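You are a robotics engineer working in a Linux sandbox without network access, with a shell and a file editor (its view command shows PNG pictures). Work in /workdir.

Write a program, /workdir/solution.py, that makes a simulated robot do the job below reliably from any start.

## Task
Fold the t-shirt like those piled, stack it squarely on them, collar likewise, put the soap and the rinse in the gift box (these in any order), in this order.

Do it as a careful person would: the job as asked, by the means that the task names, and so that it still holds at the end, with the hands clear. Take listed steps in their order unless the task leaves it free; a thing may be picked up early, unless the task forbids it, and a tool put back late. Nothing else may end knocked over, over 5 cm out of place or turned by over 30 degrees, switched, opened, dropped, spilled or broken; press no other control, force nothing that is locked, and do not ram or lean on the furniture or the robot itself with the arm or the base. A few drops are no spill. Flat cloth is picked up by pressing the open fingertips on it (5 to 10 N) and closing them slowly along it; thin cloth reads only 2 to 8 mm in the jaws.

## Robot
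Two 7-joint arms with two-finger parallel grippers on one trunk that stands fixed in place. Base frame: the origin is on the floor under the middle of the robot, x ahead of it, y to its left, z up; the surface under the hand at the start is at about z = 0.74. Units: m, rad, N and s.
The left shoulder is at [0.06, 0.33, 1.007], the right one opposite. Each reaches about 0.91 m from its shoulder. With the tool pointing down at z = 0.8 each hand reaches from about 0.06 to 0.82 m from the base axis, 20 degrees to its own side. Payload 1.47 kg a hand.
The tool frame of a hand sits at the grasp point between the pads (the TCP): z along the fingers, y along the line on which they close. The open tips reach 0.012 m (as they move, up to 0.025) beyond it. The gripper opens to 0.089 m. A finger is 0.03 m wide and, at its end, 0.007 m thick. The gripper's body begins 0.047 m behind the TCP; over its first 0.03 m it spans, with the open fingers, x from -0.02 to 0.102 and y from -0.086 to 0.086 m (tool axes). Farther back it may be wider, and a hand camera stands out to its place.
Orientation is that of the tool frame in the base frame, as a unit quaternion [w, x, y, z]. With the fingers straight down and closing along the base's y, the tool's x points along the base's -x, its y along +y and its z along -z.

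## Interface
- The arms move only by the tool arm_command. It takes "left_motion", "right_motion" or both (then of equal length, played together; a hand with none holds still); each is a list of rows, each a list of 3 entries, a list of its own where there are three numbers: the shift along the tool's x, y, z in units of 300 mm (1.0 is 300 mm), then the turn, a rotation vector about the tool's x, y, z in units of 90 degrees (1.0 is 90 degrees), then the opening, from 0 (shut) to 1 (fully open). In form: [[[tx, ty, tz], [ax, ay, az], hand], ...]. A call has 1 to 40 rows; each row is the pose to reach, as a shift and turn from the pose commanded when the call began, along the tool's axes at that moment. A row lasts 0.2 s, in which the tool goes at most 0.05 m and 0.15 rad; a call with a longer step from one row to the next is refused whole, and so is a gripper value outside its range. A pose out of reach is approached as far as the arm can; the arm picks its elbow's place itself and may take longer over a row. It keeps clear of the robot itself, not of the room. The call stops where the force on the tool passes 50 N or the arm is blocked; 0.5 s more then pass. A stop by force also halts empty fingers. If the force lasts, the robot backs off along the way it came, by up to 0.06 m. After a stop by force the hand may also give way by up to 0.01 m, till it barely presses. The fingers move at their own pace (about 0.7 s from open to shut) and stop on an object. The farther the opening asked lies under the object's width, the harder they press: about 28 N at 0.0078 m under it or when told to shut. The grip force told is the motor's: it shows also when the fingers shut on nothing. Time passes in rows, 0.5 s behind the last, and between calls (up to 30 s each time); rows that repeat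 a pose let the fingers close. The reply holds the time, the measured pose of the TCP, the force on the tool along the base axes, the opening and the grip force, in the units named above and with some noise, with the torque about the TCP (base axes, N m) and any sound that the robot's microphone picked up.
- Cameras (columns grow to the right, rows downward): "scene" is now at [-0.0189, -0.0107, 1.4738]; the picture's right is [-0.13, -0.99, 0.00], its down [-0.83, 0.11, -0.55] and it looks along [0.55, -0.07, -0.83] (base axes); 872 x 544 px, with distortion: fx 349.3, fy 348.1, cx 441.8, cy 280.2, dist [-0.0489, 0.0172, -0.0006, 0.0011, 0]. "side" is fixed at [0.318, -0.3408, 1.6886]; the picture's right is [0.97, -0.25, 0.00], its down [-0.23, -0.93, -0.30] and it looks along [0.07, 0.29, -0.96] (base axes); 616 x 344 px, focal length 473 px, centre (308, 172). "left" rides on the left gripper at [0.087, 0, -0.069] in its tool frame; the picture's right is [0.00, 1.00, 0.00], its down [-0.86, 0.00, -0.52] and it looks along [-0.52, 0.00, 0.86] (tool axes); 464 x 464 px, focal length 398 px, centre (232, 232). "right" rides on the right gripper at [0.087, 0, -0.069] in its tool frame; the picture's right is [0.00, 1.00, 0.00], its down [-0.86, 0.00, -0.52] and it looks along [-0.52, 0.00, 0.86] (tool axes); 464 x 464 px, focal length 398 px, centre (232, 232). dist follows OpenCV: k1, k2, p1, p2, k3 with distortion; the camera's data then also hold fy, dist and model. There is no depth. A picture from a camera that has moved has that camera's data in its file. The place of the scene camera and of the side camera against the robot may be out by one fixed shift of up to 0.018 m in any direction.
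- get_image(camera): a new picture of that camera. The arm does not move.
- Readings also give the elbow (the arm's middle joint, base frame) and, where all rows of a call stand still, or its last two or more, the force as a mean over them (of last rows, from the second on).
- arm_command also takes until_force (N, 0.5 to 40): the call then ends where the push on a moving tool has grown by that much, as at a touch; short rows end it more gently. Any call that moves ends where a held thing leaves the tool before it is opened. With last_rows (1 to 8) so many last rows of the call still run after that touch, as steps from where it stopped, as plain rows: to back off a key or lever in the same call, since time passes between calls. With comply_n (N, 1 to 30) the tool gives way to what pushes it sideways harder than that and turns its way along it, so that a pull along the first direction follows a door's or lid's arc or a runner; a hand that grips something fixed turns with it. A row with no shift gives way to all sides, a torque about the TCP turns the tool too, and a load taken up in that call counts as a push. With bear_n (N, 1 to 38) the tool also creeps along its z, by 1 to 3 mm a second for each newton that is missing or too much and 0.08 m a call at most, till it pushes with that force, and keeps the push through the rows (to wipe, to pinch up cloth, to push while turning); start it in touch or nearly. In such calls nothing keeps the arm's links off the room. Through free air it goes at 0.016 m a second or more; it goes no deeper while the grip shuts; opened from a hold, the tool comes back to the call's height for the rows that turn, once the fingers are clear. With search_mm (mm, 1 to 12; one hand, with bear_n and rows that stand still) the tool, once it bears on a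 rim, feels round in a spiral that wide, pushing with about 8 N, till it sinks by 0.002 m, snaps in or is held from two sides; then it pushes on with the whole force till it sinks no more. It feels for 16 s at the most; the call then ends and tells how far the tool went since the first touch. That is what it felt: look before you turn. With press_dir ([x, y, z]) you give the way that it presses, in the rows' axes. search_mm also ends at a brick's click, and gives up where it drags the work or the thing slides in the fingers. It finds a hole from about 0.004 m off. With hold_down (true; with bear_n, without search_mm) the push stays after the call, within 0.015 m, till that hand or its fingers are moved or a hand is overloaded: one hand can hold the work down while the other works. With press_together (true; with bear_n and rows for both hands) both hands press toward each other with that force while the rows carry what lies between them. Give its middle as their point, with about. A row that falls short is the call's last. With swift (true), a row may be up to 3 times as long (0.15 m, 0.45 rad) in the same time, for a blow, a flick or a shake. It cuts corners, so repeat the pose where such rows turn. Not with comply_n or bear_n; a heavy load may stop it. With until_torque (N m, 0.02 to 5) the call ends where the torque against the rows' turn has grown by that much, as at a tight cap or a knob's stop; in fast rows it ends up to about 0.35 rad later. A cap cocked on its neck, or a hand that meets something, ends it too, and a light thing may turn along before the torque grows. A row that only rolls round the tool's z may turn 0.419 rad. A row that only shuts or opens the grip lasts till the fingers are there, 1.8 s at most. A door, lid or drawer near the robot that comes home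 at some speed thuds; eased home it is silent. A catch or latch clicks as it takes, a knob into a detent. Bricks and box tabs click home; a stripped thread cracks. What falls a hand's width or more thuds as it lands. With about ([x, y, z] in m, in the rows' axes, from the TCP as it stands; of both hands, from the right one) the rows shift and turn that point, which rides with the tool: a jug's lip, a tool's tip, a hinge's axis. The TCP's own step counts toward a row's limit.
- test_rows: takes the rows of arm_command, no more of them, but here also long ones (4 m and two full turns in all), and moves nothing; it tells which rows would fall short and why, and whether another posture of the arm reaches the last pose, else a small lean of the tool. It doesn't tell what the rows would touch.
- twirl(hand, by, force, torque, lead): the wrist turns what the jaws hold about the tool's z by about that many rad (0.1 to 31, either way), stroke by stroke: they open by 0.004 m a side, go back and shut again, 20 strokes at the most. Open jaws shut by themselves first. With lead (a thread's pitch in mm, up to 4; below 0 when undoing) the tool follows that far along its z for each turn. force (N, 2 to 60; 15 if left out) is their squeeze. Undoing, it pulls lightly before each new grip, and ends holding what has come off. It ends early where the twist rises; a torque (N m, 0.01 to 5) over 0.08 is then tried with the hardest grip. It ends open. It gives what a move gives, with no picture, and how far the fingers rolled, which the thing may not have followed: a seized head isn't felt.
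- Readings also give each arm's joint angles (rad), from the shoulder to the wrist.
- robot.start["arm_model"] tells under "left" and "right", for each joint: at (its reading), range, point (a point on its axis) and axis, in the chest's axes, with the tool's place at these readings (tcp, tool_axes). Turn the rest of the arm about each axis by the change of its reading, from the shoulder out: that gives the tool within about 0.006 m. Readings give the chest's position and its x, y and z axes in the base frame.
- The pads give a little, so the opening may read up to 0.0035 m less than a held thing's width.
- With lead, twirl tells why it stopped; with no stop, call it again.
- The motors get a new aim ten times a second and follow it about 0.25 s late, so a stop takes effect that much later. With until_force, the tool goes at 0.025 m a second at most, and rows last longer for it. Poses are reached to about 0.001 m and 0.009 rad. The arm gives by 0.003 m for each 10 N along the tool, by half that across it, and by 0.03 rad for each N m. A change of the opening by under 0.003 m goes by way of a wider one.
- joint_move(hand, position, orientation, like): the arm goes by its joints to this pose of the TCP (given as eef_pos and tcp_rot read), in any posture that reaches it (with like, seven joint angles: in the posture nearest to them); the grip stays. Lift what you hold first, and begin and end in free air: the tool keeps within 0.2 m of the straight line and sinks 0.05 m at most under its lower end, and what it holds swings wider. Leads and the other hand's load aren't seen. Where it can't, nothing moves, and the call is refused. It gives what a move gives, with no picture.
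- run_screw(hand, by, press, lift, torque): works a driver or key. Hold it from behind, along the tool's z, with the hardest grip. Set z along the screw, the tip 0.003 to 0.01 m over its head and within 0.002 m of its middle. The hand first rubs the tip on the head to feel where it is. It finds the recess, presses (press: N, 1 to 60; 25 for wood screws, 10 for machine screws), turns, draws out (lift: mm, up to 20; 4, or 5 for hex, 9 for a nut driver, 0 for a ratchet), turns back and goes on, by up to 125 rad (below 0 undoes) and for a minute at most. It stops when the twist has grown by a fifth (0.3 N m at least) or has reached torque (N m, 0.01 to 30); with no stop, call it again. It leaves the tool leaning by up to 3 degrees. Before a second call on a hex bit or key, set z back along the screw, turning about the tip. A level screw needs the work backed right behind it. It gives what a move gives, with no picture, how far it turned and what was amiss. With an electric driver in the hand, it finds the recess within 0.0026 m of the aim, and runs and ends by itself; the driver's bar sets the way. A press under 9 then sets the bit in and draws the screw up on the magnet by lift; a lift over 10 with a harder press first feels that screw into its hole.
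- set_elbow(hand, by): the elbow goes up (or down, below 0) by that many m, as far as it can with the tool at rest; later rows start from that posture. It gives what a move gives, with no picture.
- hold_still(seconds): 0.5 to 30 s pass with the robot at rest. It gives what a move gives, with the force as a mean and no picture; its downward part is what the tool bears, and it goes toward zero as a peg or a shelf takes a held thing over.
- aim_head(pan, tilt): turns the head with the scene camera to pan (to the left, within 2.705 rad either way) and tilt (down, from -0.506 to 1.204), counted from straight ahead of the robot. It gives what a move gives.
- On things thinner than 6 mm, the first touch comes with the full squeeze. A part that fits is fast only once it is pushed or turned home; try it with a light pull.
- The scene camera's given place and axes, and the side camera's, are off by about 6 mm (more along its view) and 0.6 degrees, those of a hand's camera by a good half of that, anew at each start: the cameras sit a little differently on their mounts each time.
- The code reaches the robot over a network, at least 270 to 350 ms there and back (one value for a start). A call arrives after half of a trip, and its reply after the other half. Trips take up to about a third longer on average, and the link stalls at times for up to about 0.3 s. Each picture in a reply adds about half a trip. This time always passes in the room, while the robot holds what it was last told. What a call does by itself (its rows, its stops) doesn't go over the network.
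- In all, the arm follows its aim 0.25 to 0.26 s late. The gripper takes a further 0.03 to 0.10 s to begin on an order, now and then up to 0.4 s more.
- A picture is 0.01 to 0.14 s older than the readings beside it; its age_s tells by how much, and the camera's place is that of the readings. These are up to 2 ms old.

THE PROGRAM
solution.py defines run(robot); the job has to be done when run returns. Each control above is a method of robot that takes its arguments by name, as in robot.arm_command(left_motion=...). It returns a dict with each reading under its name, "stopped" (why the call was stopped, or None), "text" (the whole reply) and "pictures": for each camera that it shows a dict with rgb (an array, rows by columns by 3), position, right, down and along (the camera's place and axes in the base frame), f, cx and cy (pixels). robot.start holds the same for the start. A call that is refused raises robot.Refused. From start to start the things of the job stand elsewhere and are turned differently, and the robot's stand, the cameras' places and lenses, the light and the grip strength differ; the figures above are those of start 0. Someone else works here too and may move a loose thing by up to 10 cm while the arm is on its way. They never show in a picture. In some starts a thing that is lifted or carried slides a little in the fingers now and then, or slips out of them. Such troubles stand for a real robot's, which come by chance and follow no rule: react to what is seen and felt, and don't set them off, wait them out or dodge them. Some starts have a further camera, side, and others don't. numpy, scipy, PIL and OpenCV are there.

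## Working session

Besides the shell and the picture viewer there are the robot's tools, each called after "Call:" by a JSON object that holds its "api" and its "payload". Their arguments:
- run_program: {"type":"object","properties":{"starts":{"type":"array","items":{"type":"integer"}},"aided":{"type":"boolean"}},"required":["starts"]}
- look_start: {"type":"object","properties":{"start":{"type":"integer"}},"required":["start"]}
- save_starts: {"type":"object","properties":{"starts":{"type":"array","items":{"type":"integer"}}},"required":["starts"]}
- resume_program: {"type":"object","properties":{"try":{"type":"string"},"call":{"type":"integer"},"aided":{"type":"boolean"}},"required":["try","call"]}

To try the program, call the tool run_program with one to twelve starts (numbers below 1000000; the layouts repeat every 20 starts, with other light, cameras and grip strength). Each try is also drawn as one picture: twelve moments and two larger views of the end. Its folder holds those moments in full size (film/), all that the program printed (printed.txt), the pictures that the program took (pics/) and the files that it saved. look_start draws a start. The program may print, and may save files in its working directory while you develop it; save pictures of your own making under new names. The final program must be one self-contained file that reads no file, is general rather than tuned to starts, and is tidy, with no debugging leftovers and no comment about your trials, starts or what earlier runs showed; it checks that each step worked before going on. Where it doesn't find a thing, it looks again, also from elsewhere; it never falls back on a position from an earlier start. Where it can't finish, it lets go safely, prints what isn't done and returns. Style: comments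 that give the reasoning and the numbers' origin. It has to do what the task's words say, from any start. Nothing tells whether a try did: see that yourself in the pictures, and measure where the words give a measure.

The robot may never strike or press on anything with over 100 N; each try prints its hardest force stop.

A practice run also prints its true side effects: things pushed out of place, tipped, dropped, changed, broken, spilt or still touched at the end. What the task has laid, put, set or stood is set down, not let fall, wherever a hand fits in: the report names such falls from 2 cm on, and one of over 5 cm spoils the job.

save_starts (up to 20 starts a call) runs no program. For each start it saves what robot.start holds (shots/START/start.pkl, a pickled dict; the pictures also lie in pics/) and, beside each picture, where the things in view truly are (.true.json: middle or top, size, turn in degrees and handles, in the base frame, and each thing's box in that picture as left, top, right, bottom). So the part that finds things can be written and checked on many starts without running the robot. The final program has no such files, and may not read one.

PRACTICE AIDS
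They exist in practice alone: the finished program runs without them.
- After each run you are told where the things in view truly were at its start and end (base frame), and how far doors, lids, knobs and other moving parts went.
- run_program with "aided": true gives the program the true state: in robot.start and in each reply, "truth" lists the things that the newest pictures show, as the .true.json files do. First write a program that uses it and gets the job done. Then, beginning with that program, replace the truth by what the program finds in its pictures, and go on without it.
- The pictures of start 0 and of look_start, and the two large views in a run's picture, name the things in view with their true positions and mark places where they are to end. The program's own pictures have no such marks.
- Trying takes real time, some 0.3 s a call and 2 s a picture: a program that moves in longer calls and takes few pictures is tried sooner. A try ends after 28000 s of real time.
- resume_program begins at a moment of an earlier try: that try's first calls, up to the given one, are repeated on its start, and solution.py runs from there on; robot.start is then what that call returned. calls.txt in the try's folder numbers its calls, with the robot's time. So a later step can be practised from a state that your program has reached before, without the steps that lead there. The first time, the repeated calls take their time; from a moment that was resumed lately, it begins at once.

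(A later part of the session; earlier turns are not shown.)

Call:
{"api": "run_program", "payload": {"starts": [544,546,548,563,565,566,572,573,575,577,578,579], "aided": true}}

```text
start 544: the program ran to its end; ended at 438 s after 184 calls; force stops 0; side effects: none; picture: runs/038_start544/film.png
truly, at the start (base frame, m): tie-dyed t-shirt middle [0.461, 0.034, 0.772], its own corners (two of the hem, then the upper outer ends) [[0.382, 0.03, 0.741], [0.454, 0.038, 0.741], [0.51, -0.064, 0.741], [0.406, 0.111, 0.741]], the middle of its top edge [0.545, 0.012, 0.745], 20% lying open; soap middle [0.454, -0.135, 0.752], turned 34.0 degrees; gift box top [0.354, -0.31, 0.753], turned -88.0 degrees; rinse middle [0.472, -0.336, 0.785], turned -168.0 degrees; bandana middle [0.586, -0.46, 0.765], its own corners [[0.565, -0.48, 0.741], [0.492, -0.407, 0.747], [0.572, -0.509, 0.765], [0.708, -0.466, 0.741]], 17% lying open; gift box middle [0.354, -0.31, 0.766], turned -88.0 degrees; gift board middle [0.424, -0.308, 0.744], turned -88.0 degrees; folded stock shirt middle [0.421, 0.337, 0.801], turned -68.0 degrees
truly, at the end (base frame, m): tie-dyed t-shirt middle [0.414, 0.341, 0.826], its own corners (two of the hem, then the upper outer ends) [[0.489, 0.424, 0.819], [0.509, 0.359, 0.827], [0.462, 0.303, 0.826], [0.402, 0.376, 0.825]], the middle of its top edge [0.503, 0.393, 0.816], 26% lying open; soap middle [0.321, -0.328, 0.765], turned 92.0 degrees; gift box top [0.355, -0.31, 0.753], turned -88.0 degrees; rinse middle [0.391, -0.314, 0.789], turned -167.0 degrees; bandana middle [0.586, -0.46, 0.765], its own corners [[0.565, -0.48, 0.741], [0.492, -0.407, 0.747], [0.572, -0.509, 0.765], [0.708, -0.466, 0.741]], 17%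 lying open; folded stock shirt middle [0.421, 0.337, 0.801], turned -68.0 degrees; folded stock shirt middle [0.423, 0.332, 0.78], turned -67.0 degrees; folded stock shirt middle [0.43, 0.339, 0.759], turned -70.0 degrees; market board middle [0.426, 0.338, 0.744], turned -69.0 degrees; gift board middle [0.424, -0.308, 0.744], turned -88.0 degrees; gift box middle [0.355, -0.31, 0.766], turned -88.0 degrees

start 546: the program ran to its end; ended at 378 s after 165 calls; force stops 0; side effects: none; picture: runs/038_start546/film.png
truly, at the start (base frame, m): tie-dyed t-shirt middle [0.455, 0.016, 0.772], its own corners (two of the hem, then the upper outer ends) [[0.534, 0.02, 0.741], [0.462, 0.012, 0.741], [0.406, 0.114, 0.741], [0.51, -0.061, 0.741]], the middle of its top edge [0.371, 0.038, 0.745], 21% lying open; soap middle [0.596, -0.292, 0.759], turned -88.0 degrees; gift box top [0.348, -0.274, 0.753], turned -88.0 degrees; rinse middle [0.564, -0.218, 0.785], turned -61.0 degrees; bandana middle [0.586, -0.46, 0.765], its own corners [[0.565, -0.48, 0.741], [0.492, -0.407, 0.747], [0.572, -0.509, 0.765], [0.708, -0.466, 0.741]], 17% lying open; gift board middle [0.418, -0.271, 0.744], turned -88.0 degrees; gift box middle [0.348, -0.274, 0.766], turned -88.0 degrees
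truly, at the end (base frame, m): tie-dyed t-shirt middle [0.421, 0.415, 0.826], its own corners (two of the hem, then the upper outer ends) [[0.535, 0.433, 0.819], [0.493, 0.368, 0.817], [0.42, 0.363, 0.82], [0.446, 0.479, 0.823]], the middle of its top edge [0.522, 0.373, 0.814], 27% lying open; soap middle [0.321, -0.29, 0.765], turned -88.0 degrees; gift box top [0.348, -0.273, 0.753], turned -88.0 degrees; rinse middle [0.387, -0.27, 0.789], turned -35.0 degrees; bandana middle [0.586, -0.46, 0.765], its own corners [[0.565, -0.48, 0.741], [0.492, -0.407, 0.747], [0.572, -0.509, 0.765], [0.708, -0.466, 0.741]], 17% lying open; folded stock shirt middle [0.423, 0.417, 0.801], turned -109.0 degrees; folded stock shirt middle [0.42, 0.411, 0.78], turned -107.0 degrees; folded stock shirt middle [0.43, 0.413, 0.759], turned -110.0 degrees; market board middle [0.427, 0.414, 0.744], turned -109.0 degrees; gift board middle [0.418, -0.271, 0.744], turned -88.0 degrees; gift box middle [0.348, -0.273, 0.766], turned -88.0 degrees

start 548: the program ran to its end; ended at 415 s after 166 calls; force stops 0; side effects: none; picture: runs/038_start548/film.png
truly, at the start (base frame, m): tie-dyed t-shirt middle [0.455, -0.034, 0.772], its own corners (two of the hem, then the upper outer ends) [[0.534, -0.029, 0.741], [0.462, -0.038, 0.741], [0.406, 0.064, 0.741], [0.51, -0.111, 0.741]], the middle of its top edge [0.371, -0.012, 0.745], 21% lying open; soap middle [0.586, -0.302, 0.758], turned -127.0 degrees; gift box top [0.332, -0.334, 0.753], turned -92.0 degrees; rinse middle [0.398, -0.469, 0.758], turned 174.0 degrees; gift box middle [0.332, -0.334, 0.766], turned -92.0 degrees; gift board middle [0.402, -0.337, 0.744], turned -92.0 degrees; bandana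 middle [0.586, -0.51, 0.765], its own corners [[0.565, -0.53, 0.741], [0.492, -0.457, 0.747], [0.572, -0.559, 0.765], [0.709, -0.516, 0.741]], 17% lying open
truly, at the end (base frame, m): tie-dyed t-shirt middle [0.439, 0.369, 0.826], its own corners (two of the hem, then the upper outer ends) [[0.533, 0.35, 0.817], [0.455, 0.269, 0.813], [0.472, 0.357, 0.828], [0.506, 0.396, 0.821]], the middle of its top edge [0.533, 0.316, 0.814], 27% lying open; soap middle [0.361, -0.35, 0.765], turned -93.0 degrees; gift box top [0.327, -0.334, 0.753], turned -92.0 degrees; rinse middle [0.291, -0.331, 0.771], turned -3.0 degrees; bandana middle [0.586, -0.51, 0.765], its own corners [[0.565, -0.53, 0.741], [0.492, -0.457, 0.747], [0.572, -0.559, 0.765], [0.709, -0.516, 0.741]], 17% lying open; folded stock shirt middle [0.437, 0.366, 0.801], turned -115.0 degrees; folded stock shirt middle [0.434, 0.361, 0.78], turned -114.0 degrees; folded stock shirt middle [0.443, 0.366, 0.759], turned -116.0 degrees; market board middle [0.44, 0.363, 0.744], turned -115.0 degrees; gift board middle [0.402, -0.337, 0.744], turned -92.0 degrees; gift box middle [0.327, -0.334, 0.766], turned -92.0 degrees

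start 563: the program ran to its end; ended at 398 s after 169 calls; force stops 0; side effects: none; picture: runs/038_start563/film.png
truly, at the start (base frame, m): tie-dyed t-shirt middle [0.511, 0.034, 0.772], its own corners (two of the hem, then the upper outer ends) [[0.432, 0.03, 0.741], [0.504, 0.038, 0.741], [0.56, -0.064, 0.741], [0.456, 0.111, 0.741]], the middle of its top edge [0.595, 0.012, 0.745], 20% lying open; soap middle [0.591, -0.113, 0.752], turned 98.0 degrees; gift box top [0.388, -0.302, 0.753], turned -89.0 degrees; rinse middle [0.501, -0.359, 0.785], turned -171.0 degrees; gift box middle [0.388, -0.302, 0.766], turned -89.0 degrees; gift board middle [0.458, -0.301, 0.744], turned -89.0 degrees; bandana middle [0.636, -0.46, 0.765], its own corners [[0.615, -0.48, 0.741], [0.542, -0.407, 0.747], [0.622, -0.509, 0.765], [0.758, -0.466, 0.741]], 17% lying open
truly, at the end (base frame, m): tie-dyed t-shirt middle [0.445, 0.429, 0.825], its own corners (two of the hem, then the upper outer ends) [[0.551, 0.487, 0.825], [0.51, 0.398, 0.82], [0.449, 0.402, 0.824], [0.483, 0.453, 0.818]], the middle of its top edge [0.55, 0.396, 0.813], 27% lying open; soap middle [0.36, -0.317, 0.765], turned 91.0 degrees; gift box top [0.388, -0.302, 0.753], turned -89.0 degrees; rinse middle [0.427, -0.307, 0.789], turned -147.0 degrees; bandana middle [0.636, -0.46, 0.765], its own corners [[0.615, -0.48, 0.741], [0.542, -0.407, 0.747], [0.622, -0.509, 0.765], [0.758, -0.466, 0.741]], 17% lying open; folded stock shirt middle [0.451, 0.428, 0.801], turned -98.0 degrees; folded stock shirt middle [0.449, 0.422, 0.78], turned -97.0 degrees; folded stock shirt middle [0.459, 0.418, 0.759], turned -100.0 degrees; market board middle [0.455, 0.426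, 0.744], turned -98.0 degrees; gift board middle [0.458, -0.301, 0.744], turned -89.0 degrees; gift box middle [0.388, -0.302, 0.766], turned -89.0 degrees

start 565: the program ran to its end; ended at 489 s after 201 calls; force stops 0; side effects: none; picture: runs/038_start565/film.png
truly, at the start (base frame, m): tie-dyed t-shirt middle [0.461, 0.084, 0.772], its own corners (two of the hem, then the upper outer ends) [[0.382, 0.08, 0.741], [0.454, 0.088, 0.741], [0.51, -0.014, 0.741], [0.406, 0.161, 0.741]], the middle of its top edge [0.545, 0.062, 0.745], 20% lying open; soap middle [0.596, -0.143, 0.757], turned 165.0 degrees; gift box top [0.34, -0.207, 0.753], turned -97.0 degrees; rinse middle [0.466, -0.158, 0.785], turned -150.0 degrees; gift box middle [0.34, -0.207, 0.766], turned -97.0 degrees; gift board middle [0.409, -0.215, 0.744], turned -97.0 degrees; bandana middle [0.586, -0.41, 0.765], its own corners [[0.565, -0.43, 0.741], [0.492, -0.357, 0.747], [0.572, -0.459, 0.765], [0.708, -0.416, 0.741]], 17% lying open; folded stock shirt middle [0.41, 0.48, 0.801], turned -104.0 degrees; folded stock shirt middle [0.408, 0.475, 0.78], turned -103.0 degrees
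truly, at the end (base frame, m): tie-dyed t-shirt middle [0.41, 0.484, 0.824], its own corners (two of the hem, then the upper outer ends) [[0.524, 0.527, 0.821], [0.481, 0.422, 0.819], [0.44, 0.463, 0.822], [0.446, 0.559, 0.824]], the middle of its top edge [0.516, 0.469, 0.813], 28% lying open; soap middle [0.367, -0.224, 0.765], turned 83.0 degrees; gift box top [0.34, -0.207, 0.753], turned -97.0 degrees; rinse middle [0.306, -0.191, 0.789], turned -156.0 degrees; bandana middle [0.586, -0.41, 0.765], its own corners [[0.565, -0.43, 0.741], [0.492, -0.357, 0.747], [0.572, -0.459, 0.765], [0.708, -0.416, 0.741]], 17% lying open; folded stock shirt middle [0.41, 0.48, 0.801], turned -104.0 degrees; folded stock shirt middle [0.407, 0.475, 0.78], turned -103.0 degrees; folded stock shirt middle [0.417, 0.474, 0.759], turned -106.0 degrees; market board middle [0.414, 0.478, 0.744], turned -104.0 degrees; gift board middle [0.409, -0.215, 0.744], turned -97.0 degrees

start 566: the program ran to its end; ended at 690 s after 258 calls; force stops 1, the hardest at 50 N; side effects: none; picture: runs/038_start566/film.png
truly, at the start (base frame, m): tie-dyed t-shirt middle [0.455, 0.016, 0.772], its own corners (two of the hem, then the upper outer ends) [[0.534, 0.021, 0.741], [0.462, 0.012, 0.741], [0.406, 0.114, 0.741], [0.51, -0.061, 0.741]], the middle of its top edge [0.371, 0.038, 0.745], 21% lying open; soap middle [0.596, -0.292, 0.759], turned -88.0 degrees; gift box top [0.348, -0.273, 0.753], turned -88.0 degrees; rinse middle [0.564, -0.217, 0.785], turned -61.0 degrees; bandana middle [0.586, -0.46, 0.765], its own corners [[0.565, -0.48, 0.741], [0.492, -0.407, 0.747], [0.572, -0.509, 0.765], [0.708, -0.466, 0.741]], 17% lying open; gift board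 middle [0.418, -0.271, 0.744], turned -88.0 degrees; gift box middle [0.348, -0.273, 0.766], turned -88.0 degrees
truly, at the end (base frame, m): tie-dyed t-shirt middle [0.42, 0.419, 0.825], its own corners (two of the hem, then the upper outer ends) [[0.532, 0.442, 0.814], [0.476, 0.367, 0.828], [0.401, 0.346, 0.822], [0.464, 0.431, 0.816]], the middle of its top edge [0.536, 0.402, 0.814], 28% lying open; soap middle [0.32, -0.294, 0.765], turned -88.0 degrees; gift box top [0.349, -0.273, 0.753], turned -88.0 degrees; rinse middle [0.383, -0.269, 0.789], turned -35.0 degrees; bandana middle [0.586, -0.459, 0.764], its own corners [[0.565, -0.48, 0.741], [0.492, -0.407, 0.747], [0.574, -0.508, 0.765], [0.71, -0.462, 0.741]], 17% lying open; folded stock shirt middle [0.423, 0.417, 0.801], turned -109.0 degrees; folded stock shirt middle [0.42, 0.411, 0.78], turned -107.0 degrees; folded stock shirt middle [0.43, 0.413, 0.759], turned -110.0 degrees; market board middle [0.427, 0.414, 0.744], turned -109.0 degrees; gift board middle [0.418, -0.271, 0.744], turned -88.0 degrees; gift box middle [0.349, -0.273, 0.766], turned -88.0 degrees

start 572: the program ran to its end; ended at 417 s after 174 calls; force stops 0; side effects: none; picture: runs/038_start572/film.png
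truly, at the start (base frame, m): tie-dyed t-shirt middle [0.505, 0.016, 0.772], its own corners (two of the hem, then the upper outer ends) [[0.584, 0.02, 0.741], [0.512, 0.012, 0.741], [0.456, 0.114, 0.741], [0.56, -0.061, 0.741]], the middle of its top edge [0.421, 0.038, 0.745], 21% lying open; soap middle [0.537, -0.272, 0.761], turned 150.0 degrees; gift box top [0.398, -0.283, 0.753], turned -90.0 degrees; rinse middle [0.689, -0.236, 0.758], turned 89.0 degrees; gift box middle [0.398, -0.283, 0.766], turned -90.0 degrees; gift board middle [0.468, -0.283, 0.744], turned -90.0 degrees; bandana middle [0.636, -0.46, 0.765], its own corners [[0.615, -0.48, 0.741], [0.542, -0.407, 0.747], [0.622, -0.509, 0.765], [0.758, -0.466, 0.741]], 17% lying open
truly, at the end (base frame, m): tie-dyed t-shirt middle [0.417, 0.395, 0.825], its own corners (two of the hem, then the upper outer ends) [[0.509, 0.437, 0.828], [0.497, 0.358, 0.826], [0.424, 0.335, 0.822], [0.451, 0.471, 0.826]], the middle of its top edge [0.524, 0.354, 0.814], 28% lying open; soap middle [0.435, -0.302, 0.765], turned 89.0 degrees; gift box top [0.398, -0.283, 0.753], turned -90.0 degrees; rinse middle [0.367, -0.272, 0.771], turned 180.0 degrees; bandana middle [0.636, -0.46, 0.765], its own corners [[0.615, -0.48, 0.741], [0.542, -0.407, 0.747], [0.622, -0.509, 0.765], [0.758, -0.466, 0.741]], 17% lying open; folded stock shirt middle [0.419, 0.394, 0.801], turned -95.0 degrees; folded stock shirt middle [0.417, 0.388, 0.78], turned -94.0 degrees; folded stock shirt middle [0.427, 0.388, 0.759], turned -97.0 degrees; gift board middle [0.468, -0.283, 0.744], turned -90.0 degrees; market board middle [0.423, 0.393, 0.744], turned -95.0 degrees; gift box middle [0.398, -0.283, 0.766], turned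 -90.0 degrees

start 573: the program ran to its end; ended at 374 s after 153 calls; force stops 0; side effects: none; picture: runs/038_start573/film.png
truly, at the start (base frame, m): tie-dyed t-shirt middle [0.461, 0.034, 0.772], its own corners (two of the hem, then the upper outer ends) [[0.382, 0.03, 0.741], [0.454, 0.038, 0.741], [0.51, -0.064, 0.741], [0.406, 0.111, 0.741]], the middle of its top edge [0.545, 0.012, 0.745], 20% lying open; soap middle [0.476, -0.292, 0.761], turned 77.0 degrees; gift box top [0.352, -0.275, 0.753], turned -101.0 degrees; rinse middle [0.584, -0.291, 0.785], turned 124.0 degrees; gift box middle [0.352, -0.275, 0.766], turned -101.0 degrees; gift board middle [0.421, -0.289, 0.744], turned -101.0 degrees; bandana middle [0.586, -0.46, 0.765], its own corners [[0.565, -0.48, 0.741], [0.492, -0.407, 0.747], [0.572, -0.509, 0.765], [0.708, -0.466, 0.741]], 17% lying open; folded stock shirt middle [0.422, 0.349, 0.801], turned -87.0 degrees; folded stock shirt middle [0.422, 0.343, 0.78], turned -86.0 degrees
truly, at the end (base frame, m): tie-dyed t-shirt middle [0.42, 0.351, 0.825], its own corners (two of the hem, then the upper outer ends) [[0.506, 0.403, 0.821], [0.491, 0.322, 0.827], [0.44, 0.339, 0.832], [0.446, 0.425, 0.823]], the middle of its top edge [0.531, 0.35, 0.812], 27% lying open; soap middle [0.381, -0.294, 0.765], turned 79.0 degrees; gift box top [0.352, -0.275, 0.753], turned -101.0 degrees; rinse middle [0.318, -0.256, 0.789], turned 113.0 degrees; bandana middle [0.586, -0.46, 0.765], its own corners [[0.565, -0.48, 0.741], [0.492, -0.407, 0.747], [0.572, -0.509, 0.765], [0.708, -0.466, 0.741]], 17% lying open; folded stock shirt middle [0.418, 0.35, 0.801], turned -88.0 degrees; folded stock shirt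 middle [0.418, 0.344, 0.78], turned -87.0 degrees; folded stock shirt middle [0.43, 0.35, 0.759], turned -89.0 degrees; market board middle [0.426, 0.348, 0.744], turned -88.0 degrees; gift board middle [0.421, -0.289, 0.744], turned -101.0 degrees; gift box middle [0.352, -0.275, 0.766], turned -101.0 degrees

start 575: the program ran to its end; ended at 1008 s after 227 calls; force stops 1, the hardest at 774 N; side effects: none; picture: runs/038_start575/film.png
truly, at the start (base frame, m): tie-dyed t-shirt middle [0.461, -0.016, 0.772], its own corners (two of the hem, then the upper outer ends) [[0.382, -0.02, 0.741], [0.454, -0.012, 0.741], [0.51, -0.114, 0.741], [0.406, 0.061, 0.741]], the middle of its top edge [0.545, -0.038, 0.745], 20% lying open; soap middle [0.611, -0.237, 0.757], turned 171.0 degrees; gift box top [0.357, -0.313, 0.753], turned -90.0 degrees; rinse middle [0.656, -0.345, 0.758], turned -87.0 degrees; gift box middle [0.357, -0.313, 0.766], turned -90.0 degrees; gift board middle [0.427, -0.313, 0.744], turned -90.0 degrees; folded stock shirt middle [0.42, 0.308, 0.801], turned -88.0 degrees; folded stock shirt middle [0.419, 0.302, 0.78], turned -87.0 degrees; bandana middle [0.586, -0.51, 0.765], its own corners [[0.565, -0.53, 0.741], [0.492, -0.457, 0.747], [0.572, -0.559, 0.765], [0.708, -0.516, 0.741]], 17% lying open; folded stock shirt middle [0.43, 0.308, 0.759], turned -90.0 degrees; market board middle [0.424, 0.307, 0.744], turned -88.0 degrees
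truly, at the end (base frame, m): tie-dyed t-shirt middle [0.44, -0.019, 0.749], its own corners (two of the hem, then the upper outer ends) [[0.523, 0.037, 0.772], [0.663, -0.146, 0.752], [0.374, -0.169, 0.741], [0.393, 0.167, 0.748]], the middle of its top edge [0.265, -0.013, 0.742], 71% lying open; soap middle [0.361, -0.453, 0.752], turned -3.0 degrees; gift box top [0.357, -0.313, 0.753], turned -90.0 degrees; rinse middle [0.656, -0.345, 0.758], turned -87.0 degrees; bandana middle [0.586, -0.51, 0.765], its own corners [[0.565, -0.53, 0.741], [0.492, -0.457, 0.747], [0.572, -0.559, 0.765], [0.708, -0.516, 0.741]], 17% lying open; folded stock shirt middle [0.42, 0.318, 0.801], turned -89.0 degrees; folded stock shirt middle [0.419, 0.303, 0.78], turned -87.0 degrees; folded stock shirt middle [0.43, 0.31, 0.759], turned -90.0 degrees; gift board middle [0.427, -0.313, 0.744], turned -90.0 degrees; market board middle [0.424, 0.309, 0.744], turned -88.0 degrees; gift box middle [0.357, -0.313, 0.766], turned -90.0 degrees
Stopped: dev time limit.
Not done: fold the t-shirt and stack it on the pile; put the soap and the rinse in the gift box.

start 577: the program ran to its end; ended at 501 s after 216 calls; force stops 0; side effects: none; picture: runs/038_start577/film.png
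truly, at the start (base frame, m): tie-dyed t-shirt middle [0.455, -0.034, 0.772], its own corners (two of the hem, then the upper outer ends) [[0.534, -0.029, 0.741], [0.462, -0.038, 0.741], [0.406, 0.064, 0.741], [0.51, -0.111, 0.741]], the middle of its top edge [0.371, -0.012, 0.745], 21% lying open; soap middle [0.599, -0.345, 0.757], turned 178.0 degrees; gift box top [0.348, -0.333, 0.753], turned -90.0 degrees; rinse middle [0.484, -0.271, 0.785], turned -179.0 degrees; gift box middle [0.348, -0.333, 0.766], turned -90.0 degrees; bandana middle [0.586, -0.51, 0.765], its own corners [[0.565, -0.53, 0.741], [0.492, -0.457, 0.747], [0.572, -0.559, 0.765], [0.709, -0.516, 0.741]], 17% lying open; folded stock shirt middle [0.441, 0.287, 0.801], turned -62.0 degrees; gift board middle [0.418, -0.333, 0.744], turned -90.0 degrees; folded stock shirt middle [0.443, 0.282, 0.78], turned -61.0 degrees; folded stock shirt middle [0.449, 0.286, 0.759], turned -63.0 degrees; market board middle [0.446, 0.288, 0.744], turned -62.0 degrees
truly, at the end (base frame, m): tie-dyed t-shirt middle [0.434, 0.285, 0.825], its own corners (two of the hem, then the upper outer ends) [[0.494, 0.338, 0.82], [0.499, 0.306, 0.82], [0.493, 0.27, 0.823], [0.431, 0.345, 0.82]], the middle of its top edge [0.529, 0.353, 0.813], 29% lying open; soap middle [0.318, -0.351, 0.765], turned 90.0 degrees; gift box top [0.348, -0.337, 0.753], turned -90.0 degrees; rinse middle [0.383, -0.347, 0.789], turned -135.0 degrees; bandana middle [0.586, -0.51, 0.765], its own corners [[0.565, -0.53, 0.741], [0.492, -0.457, 0.747], [0.572, -0.559, 0.765], [0.709, -0.516, 0.741]], 17% lying open; folded stock shirt middle [0.441, 0.287, 0.801], turned -62.0 degrees; folded stock shirt middle [0.443, 0.282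, 0.78], turned -61.0 degrees; folded stock shirt middle [0.449, 0.286, 0.759], turned -63.0 degrees; market board middle [0.446, 0.288, 0.744], turned -62.0 degrees; gift board middle [0.418, -0.333, 0.744], turned -90.0 degrees; gift box middle [0.348, -0.337, 0.766], turned -90.0 degrees

start 578: the program ran to its end; ended at 421 s after 178 calls; force stops 0; side effects: none; picture: runs/038_start578/film.png
truly, at the start (base frame, m): tie-dyed t-shirt middle [0.511, 0.034, 0.772], its own corners (two of the hem, then the upper outer ends) [[0.432, 0.03, 0.741], [0.504, 0.038, 0.741], [0.56, -0.064, 0.741], [0.456, 0.111, 0.741]], the middle of its top edge [0.595, 0.012, 0.745], 20% lying open; soap middle [0.666, -0.232, 0.758], turned -111.0 degrees; gift box top [0.411, -0.288, 0.753], turned -87.0 degrees; rinse middle [0.536, -0.309, 0.785], turned -157.0 degrees; gift box middle [0.411, -0.288, 0.766], turned -87.0 degrees; gift board middle [0.481, -0.285, 0.744], turned -87.0 degrees; bandana middle [0.636, -0.46, 0.765], its own corners [[0.615, -0.48, 0.741], [0.542, -0.407, 0.747], [0.622, -0.509, 0.765], [0.758, -0.466, 0.741]], 17% lying open; folded stock shirt middle [0.466, 0.351, 0.801], turned -109.0 degrees; folded stock shirt middle [0.463, 0.346, 0.78], turned -108.0 degrees; folded stock shirt middle [0.473, 0.348, 0.759], turned -111.0 degrees
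truly, at the end (base frame, m): tie-dyed t-shirt middle [0.46, 0.349, 0.825], its own corners (two of the hem, then the upper outer ends) [[0.557, 0.362, 0.816], [0.517, 0.323, 0.82], [0.499, 0.322, 0.822], [0.502, 0.382, 0.831]], the middle of its top edge [0.573, 0.322, 0.813], 29% lying open; soap middle [0.378, -0.304, 0.765], turned -87.0 degrees; gift box top [0.411, -0.288, 0.753], turned -87.0 degrees; rinse middle [0.444, -0.28, 0.789], turned -151.0 degrees; bandana middle [0.636, -0.46, 0.765], its own corners [[0.615, -0.48, 0.741], [0.542, -0.407, 0.747], [0.622, -0.509, 0.765], [0.758, -0.466, 0.741]], 17% lying open; folded stock shirt middle [0.466, 0.351, 0.801], turned -109.0 degrees; folded stock shirt middle [0.463, 0.346, 0.78], turned -108.0 degrees; folded stock shirt middle [0.473, 0.348, 0.759], turned -110.0 degrees; market board middle [0.47, 0.349, 0.744], turned -109.0 degrees; gift board middle [0.481, -0.285, 0.744], turned -87.0 degrees; gift box middle [0.411, -0.288, 0.766], turned -87.0 degrees

start 579: the program ran to its end; ended at 434 s after 186 calls; force stops 0; side effects: none; picture: runs/038_start579/film.png
truly, at the start (base frame, m): tie-dyed t-shirt middle [0.461, 0.034, 0.772], its own corners (two of the hem, then the upper outer ends) [[0.382, 0.03, 0.741], [0.454, 0.038, 0.741], [0.51, -0.064, 0.741], [0.406, 0.111, 0.741]], the middle of its top edge [0.545, 0.012, 0.745], 20% lying open; soap middle [0.6, -0.284, 0.758], turned -145.0 degrees; gift box top [0.35, -0.304, 0.753], turned -91.0 degrees; rinse middle [0.479, -0.177, 0.776], turned 48.0 degrees; gift box middle [0.35, -0.304, 0.766], turned -91.0 degrees; gift board middle [0.42, -0.305, 0.744], turned -91.0 degrees; bandana middle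 [0.586, -0.46, 0.765], its own corners [[0.565, -0.48, 0.741], [0.492, -0.407, 0.747], [0.572, -0.509, 0.765], [0.708, -0.466, 0.741]], 17% lying open
truly, at the end (base frame, m): tie-dyed t-shirt middle [0.402, 0.359, 0.824], its own corners (two of the hem, then the upper outer ends) [[0.51, 0.411, 0.813], [0.481, 0.339, 0.828], [0.444, 0.277, 0.829], [0.418, 0.397, 0.824]], the middle of its top edge [0.512, 0.358, 0.813], 28% lying open; soap middle [0.383, -0.322, 0.765], turned -90.0 degrees; gift box top [0.351, -0.303, 0.753], turned -91.0 degrees; rinse middle [0.315, -0.299, 0.789], turned 71.0 degrees; bandana middle [0.586, -0.46, 0.765], its own corners [[0.565, -0.48, 0.741], [0.492, -0.407, 0.747], [0.572, -0.509, 0.765], [0.708, -0.466, 0.741]], 17% lying open; folded stock shirt middle [0.409, 0.354, 0.801], turned -95.0 degrees; folded stock shirt middle [0.408, 0.348, 0.78], turned -94.0 degrees; folded stock shirt middle [0.418, 0.347, 0.759], turned -97.0 degrees; market board middle [0.413, 0.352, 0.744], turned -95.0 degrees; gift board middle [0.42, -0.305, 0.744], turned -91.0 degrees; gift box middle [0.351, -0.303, 0.766], turned -91.0 degrees
```

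```bash
cd /workdir; cp core.py final_v3.py; for s in 575 566; do echo == $s; grep -n -iE "stop" runs/038_start$s/log.txt | cut -c1-420 | head; done; grep -nE "^(fit|packet|stacked)" runs/038_start575/log.txt | cut -c1-170
```

```text
== 575
23:c=0.49[   59s t=52.3] feel_down STOP l:[0.66, 0.42, 1.0] y=3.14 l=[0.0, 0.0] g=0.0887 F=[-0.8, -0.2, 0.0] e=0.02 E=0.37,-0.3,0.5,0.2 r:[0.612, -0.239, 0.745] y=4.64 l=[-0.0, -0.0] g=0.0623 F=[0.4, 0.9, 0.7] e=0.02 E=-0.32,0.0,0.6,0.2
24:   > stopped in row 14 (right hand): the force on the tool changed by as much as was asked; the commanded pose now lies on the row's line, as far along as the tool got
29:c=0.56[   70s t=65.0] feel_down STOP l:[0.66, 0.42, 1.0] y=3.14 l=[0.0, 0.0] g=0.0887 F=[-0.2, 0.6, 0.0] e=0.02 E=0.37,-0.3,0.5,0.2 r:[0.36, -0.449, 0.753] y=1.50 l=[0.0, 0.01] g=0.0422 F=[0.4, 0.1, -0.5] e=0.00 E=-0.34,-0.2,-0.1,-0.2
30:   > stopped in row 13 (right hand): the force on the tool changed by as much as was asked; the commanded pose now lies on the row's line, as far along as the tool got
63:c=0.08[  457s t=157.6] hang_and_lay STOP l:[0.195, 0.098, 1.208] y=1.57 l=[0.0, 0.0] g=0.0037 F=[0.0, -2.4, -0.7] e=0.05 E=0.39,0.6,-0.5,0.2 r:[0.195, -0.171, 1.208] y=1.57 l=[0.0, -0.0] g=0.0038 F=[0.4, 3.2, 0.0] e=0.11 E=-0.35,0.2,-0.7,0.3
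64:   > stopped in row 1 (left hand): the force on the tool changed by as much as was asked; the commanded pose now lies on the row's line, as far along as the tool got
65:c=0.10[  514s t=161.9] hang_and_lay STOP l:[0.647, 0.1, 0.763] y=1.57 l=[-0.02, 0.01] g=0.0037 F=[0.0, 0.2, -1.0] e=0.00 E=0.24,0.4,0.8,0.0 r:[0.639, -0.168, 0.758] y=1.58 l=[-0.05, -0.01] g=0.0000 F=[-0.9, 0.0, -5.8] e=0.03 E=-0.29,0.1,0.7,0.2
66:   > stopped in row 17 (right hand): the force on the tool passed its limit at 774 N (the readings are from after the stop); the commanded pose is now the measured one
212:c=0.23[ 3610s t=798.0] touch STOP l:[0.422, 0.161, 0.748] y=3.24 l=[-0.01, 0.0] g=0.0404 F=[-0.3, -0.4, 0.8] e=0.01 E=0.29,0.3,0.2,0.2 r:[0.636, -0.127, 0.753] y=2.94 l=[0.0, 0.0] g=0.0000 F=[0.2, -0.4, -0.3] e=0.05 E=-0.30,0.0,0.7,0.4
213:   > stopped in row 1 (left hand): the force on the tool changed by as much as was asked; the commanded pose now lies on the row's line, as far along as the tool got
== 566
28:c=0.56[   71s t=69.5] feel_down STOP l:[0.66, 0.42, 1.0] y=3.14 l=[0.0, 0.0] g=0.0890 F=[0.6, 0.3, -0.3] e=0.02 E=0.38,-0.4,0.5,0.3 r:[0.355, -0.412, 0.758] y=3.53 l=[0.0, -0.01] g=0.0355 F=[0.5, 0.5, -0.7] e=0.00 E=-0.34,-0.2,-0.1,-0.1
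29:   > stopped in row 25 (right hand): the force on the tool changed by as much as was asked; the commanded pose now lies on the row's line, as far along as the tool got
62:c=0.09[  465s t=165.7] hang_and_lay STOP l:[0.196, 0.169, 1.208] y=1.57 l=[-0.0, 0.0] g=0.0026 F=[-0.6, -2.5, -1.0] e=0.04 E=0.41,0.6,-0.7,0.1 r:[0.195, -0.117, 1.207] y=1.57 l=[-0.0, 0.0] g=0.0025 F=[-0.4, 3.2, -0.2] e=0.11 E=-0.35,0.3,-0.6,0.4
63:   > stopped in row 1 (left hand): the force on the tool changed by as much as was asked; the commanded pose now lies on the row's line, as far along as the tool got
68:c=0.11[  565s t=176.3] travel STOP l:[0.693, 0.246, 0.92] y=2.26 l=[0.01, -0.04] g=0.0771 F=[0.7, 3.7, 0.5] e=0.02 E=0.28,0.3,0.6,-0.3 r:[0.686, -0.214, 0.919] y=2.28 l=[0.08, -0.02] g=0.0642 F=[1.3, -3.1, -0.8] e=0.03 E=-0.32,-0.0,0.6,0.3
69:   > stopped in row 4 (right hand): the force on the tool passed its limit at 50 N (the readings are from after the stop); the commanded pose is now the measured one
99:c=0.11[  952s t=252.6] touch STOP l:[0.316, 0.069, 0.751] y=3.21 l=[-0.0, 0.0] g=0.0403 F=[0.4, 0.3, 1.1] e=0.00 E=0.28,0.6,0.1,0.2 r:[0.739, -0.075, 0.746] y=5.31 l=[0.2, -0.3] g=0.0404 F=[0.1, 0.4, 2.9] e=0.02 E=-0.21,0.4,1.2,0.2
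100:   > stopped in row 1 (right hand): the force on the tool changed by as much as was asked; the commanded pose now lies on the row's line, as far along as the tool got
119:c=0.02[ 1399s t=311.6] hang_and_lay STOP l:[0.609, 0.207, 1.067] y=2.75 l=[-0.01, 0.01] g=0.0038 F=[-1.8, -0.2, -0.5] e=0.02 E=0.32,-0.0,0.4,0.4 r:[0.284, 0.205, 1.065] y=3.71 l=[0.12, 0.27] g=0.0036 F=[2.1, 0.3, -0.7] e=0.03 E=-0.27,0.3,0.1,0.9
120:   > stopped in row 1 (right hand): the force on the tool changed by as much as was asked; the commanded pose now lies on the row's line, as far along as the tool got
38:fit Pose([0.4266, 0.0735],77.2,-1,misfit 0.827) 0.029644 ready False 0 
56:fit Pose([0.4099, -0.1584],194.8,1,misfit 0.459) 0.07596399999999999 ready False 0 
76:fit Pose([0.4025, -0.0386],181.2,1,misfit 0.339) 0.09557199999999999 ready False 0 
88:fit Pose([0.4055, -0.0365],177.3,1,misfit 0.322) 0.09848799999999999 ready False 0 
100:fit Pose([0.4056, -0.0323],176.9,1,misfit 0.316) 0.099108 ready False 0 
112:fit Pose([0.4031, -0.0313],185.0,1,misfit 0.317) 0.09912399999999999 ready False 0 
124:fit Pose([0.4039, -0.0291],183.6,1,misfit 0.307) 0.10042 ready False 0 
136:fit Pose([0.4019, -0.0292],187.7,1,misfit 0.300) 0.10088 ready False 0 
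148:fit Pose([0.4057, -0.0244],184.5,1,misfit 0.292) 0.101336 ready False 0 
160:fit Pose([0.4047, -0.0232],188.0,1,misfit 0.281) 0.100976 ready False 0 
172:fit Pose([0.4066, -0.0209],185.4,1,misfit 0.275) 0.101868 ready False 0 
184:fit Pose([0.4078, -0.0207],186.3,1,misfit 0.262) 0.102404 ready False 0 
196:fit Pose([0.411, -0.0166],184.0,1,misfit 0.256) 0.103696 ready False 0 
208:fit Pose([0.4115, -0.016],185.9,1,misfit 0.244) 0.10364799999999999 ready False 0 
221:fit Pose([0.4128, -0.0144],185.1,1,misfit 0.240) 0.1046 ready False 0 
233:fit Pose([0.4136, -0.0139],186.1,1,misfit 0.226) 0.104784 ready False 0 
245:fit Pose([0.4161, -0.0101],184.1,1,misfit 0.217) 0.10599599999999999 ready False 0 
```

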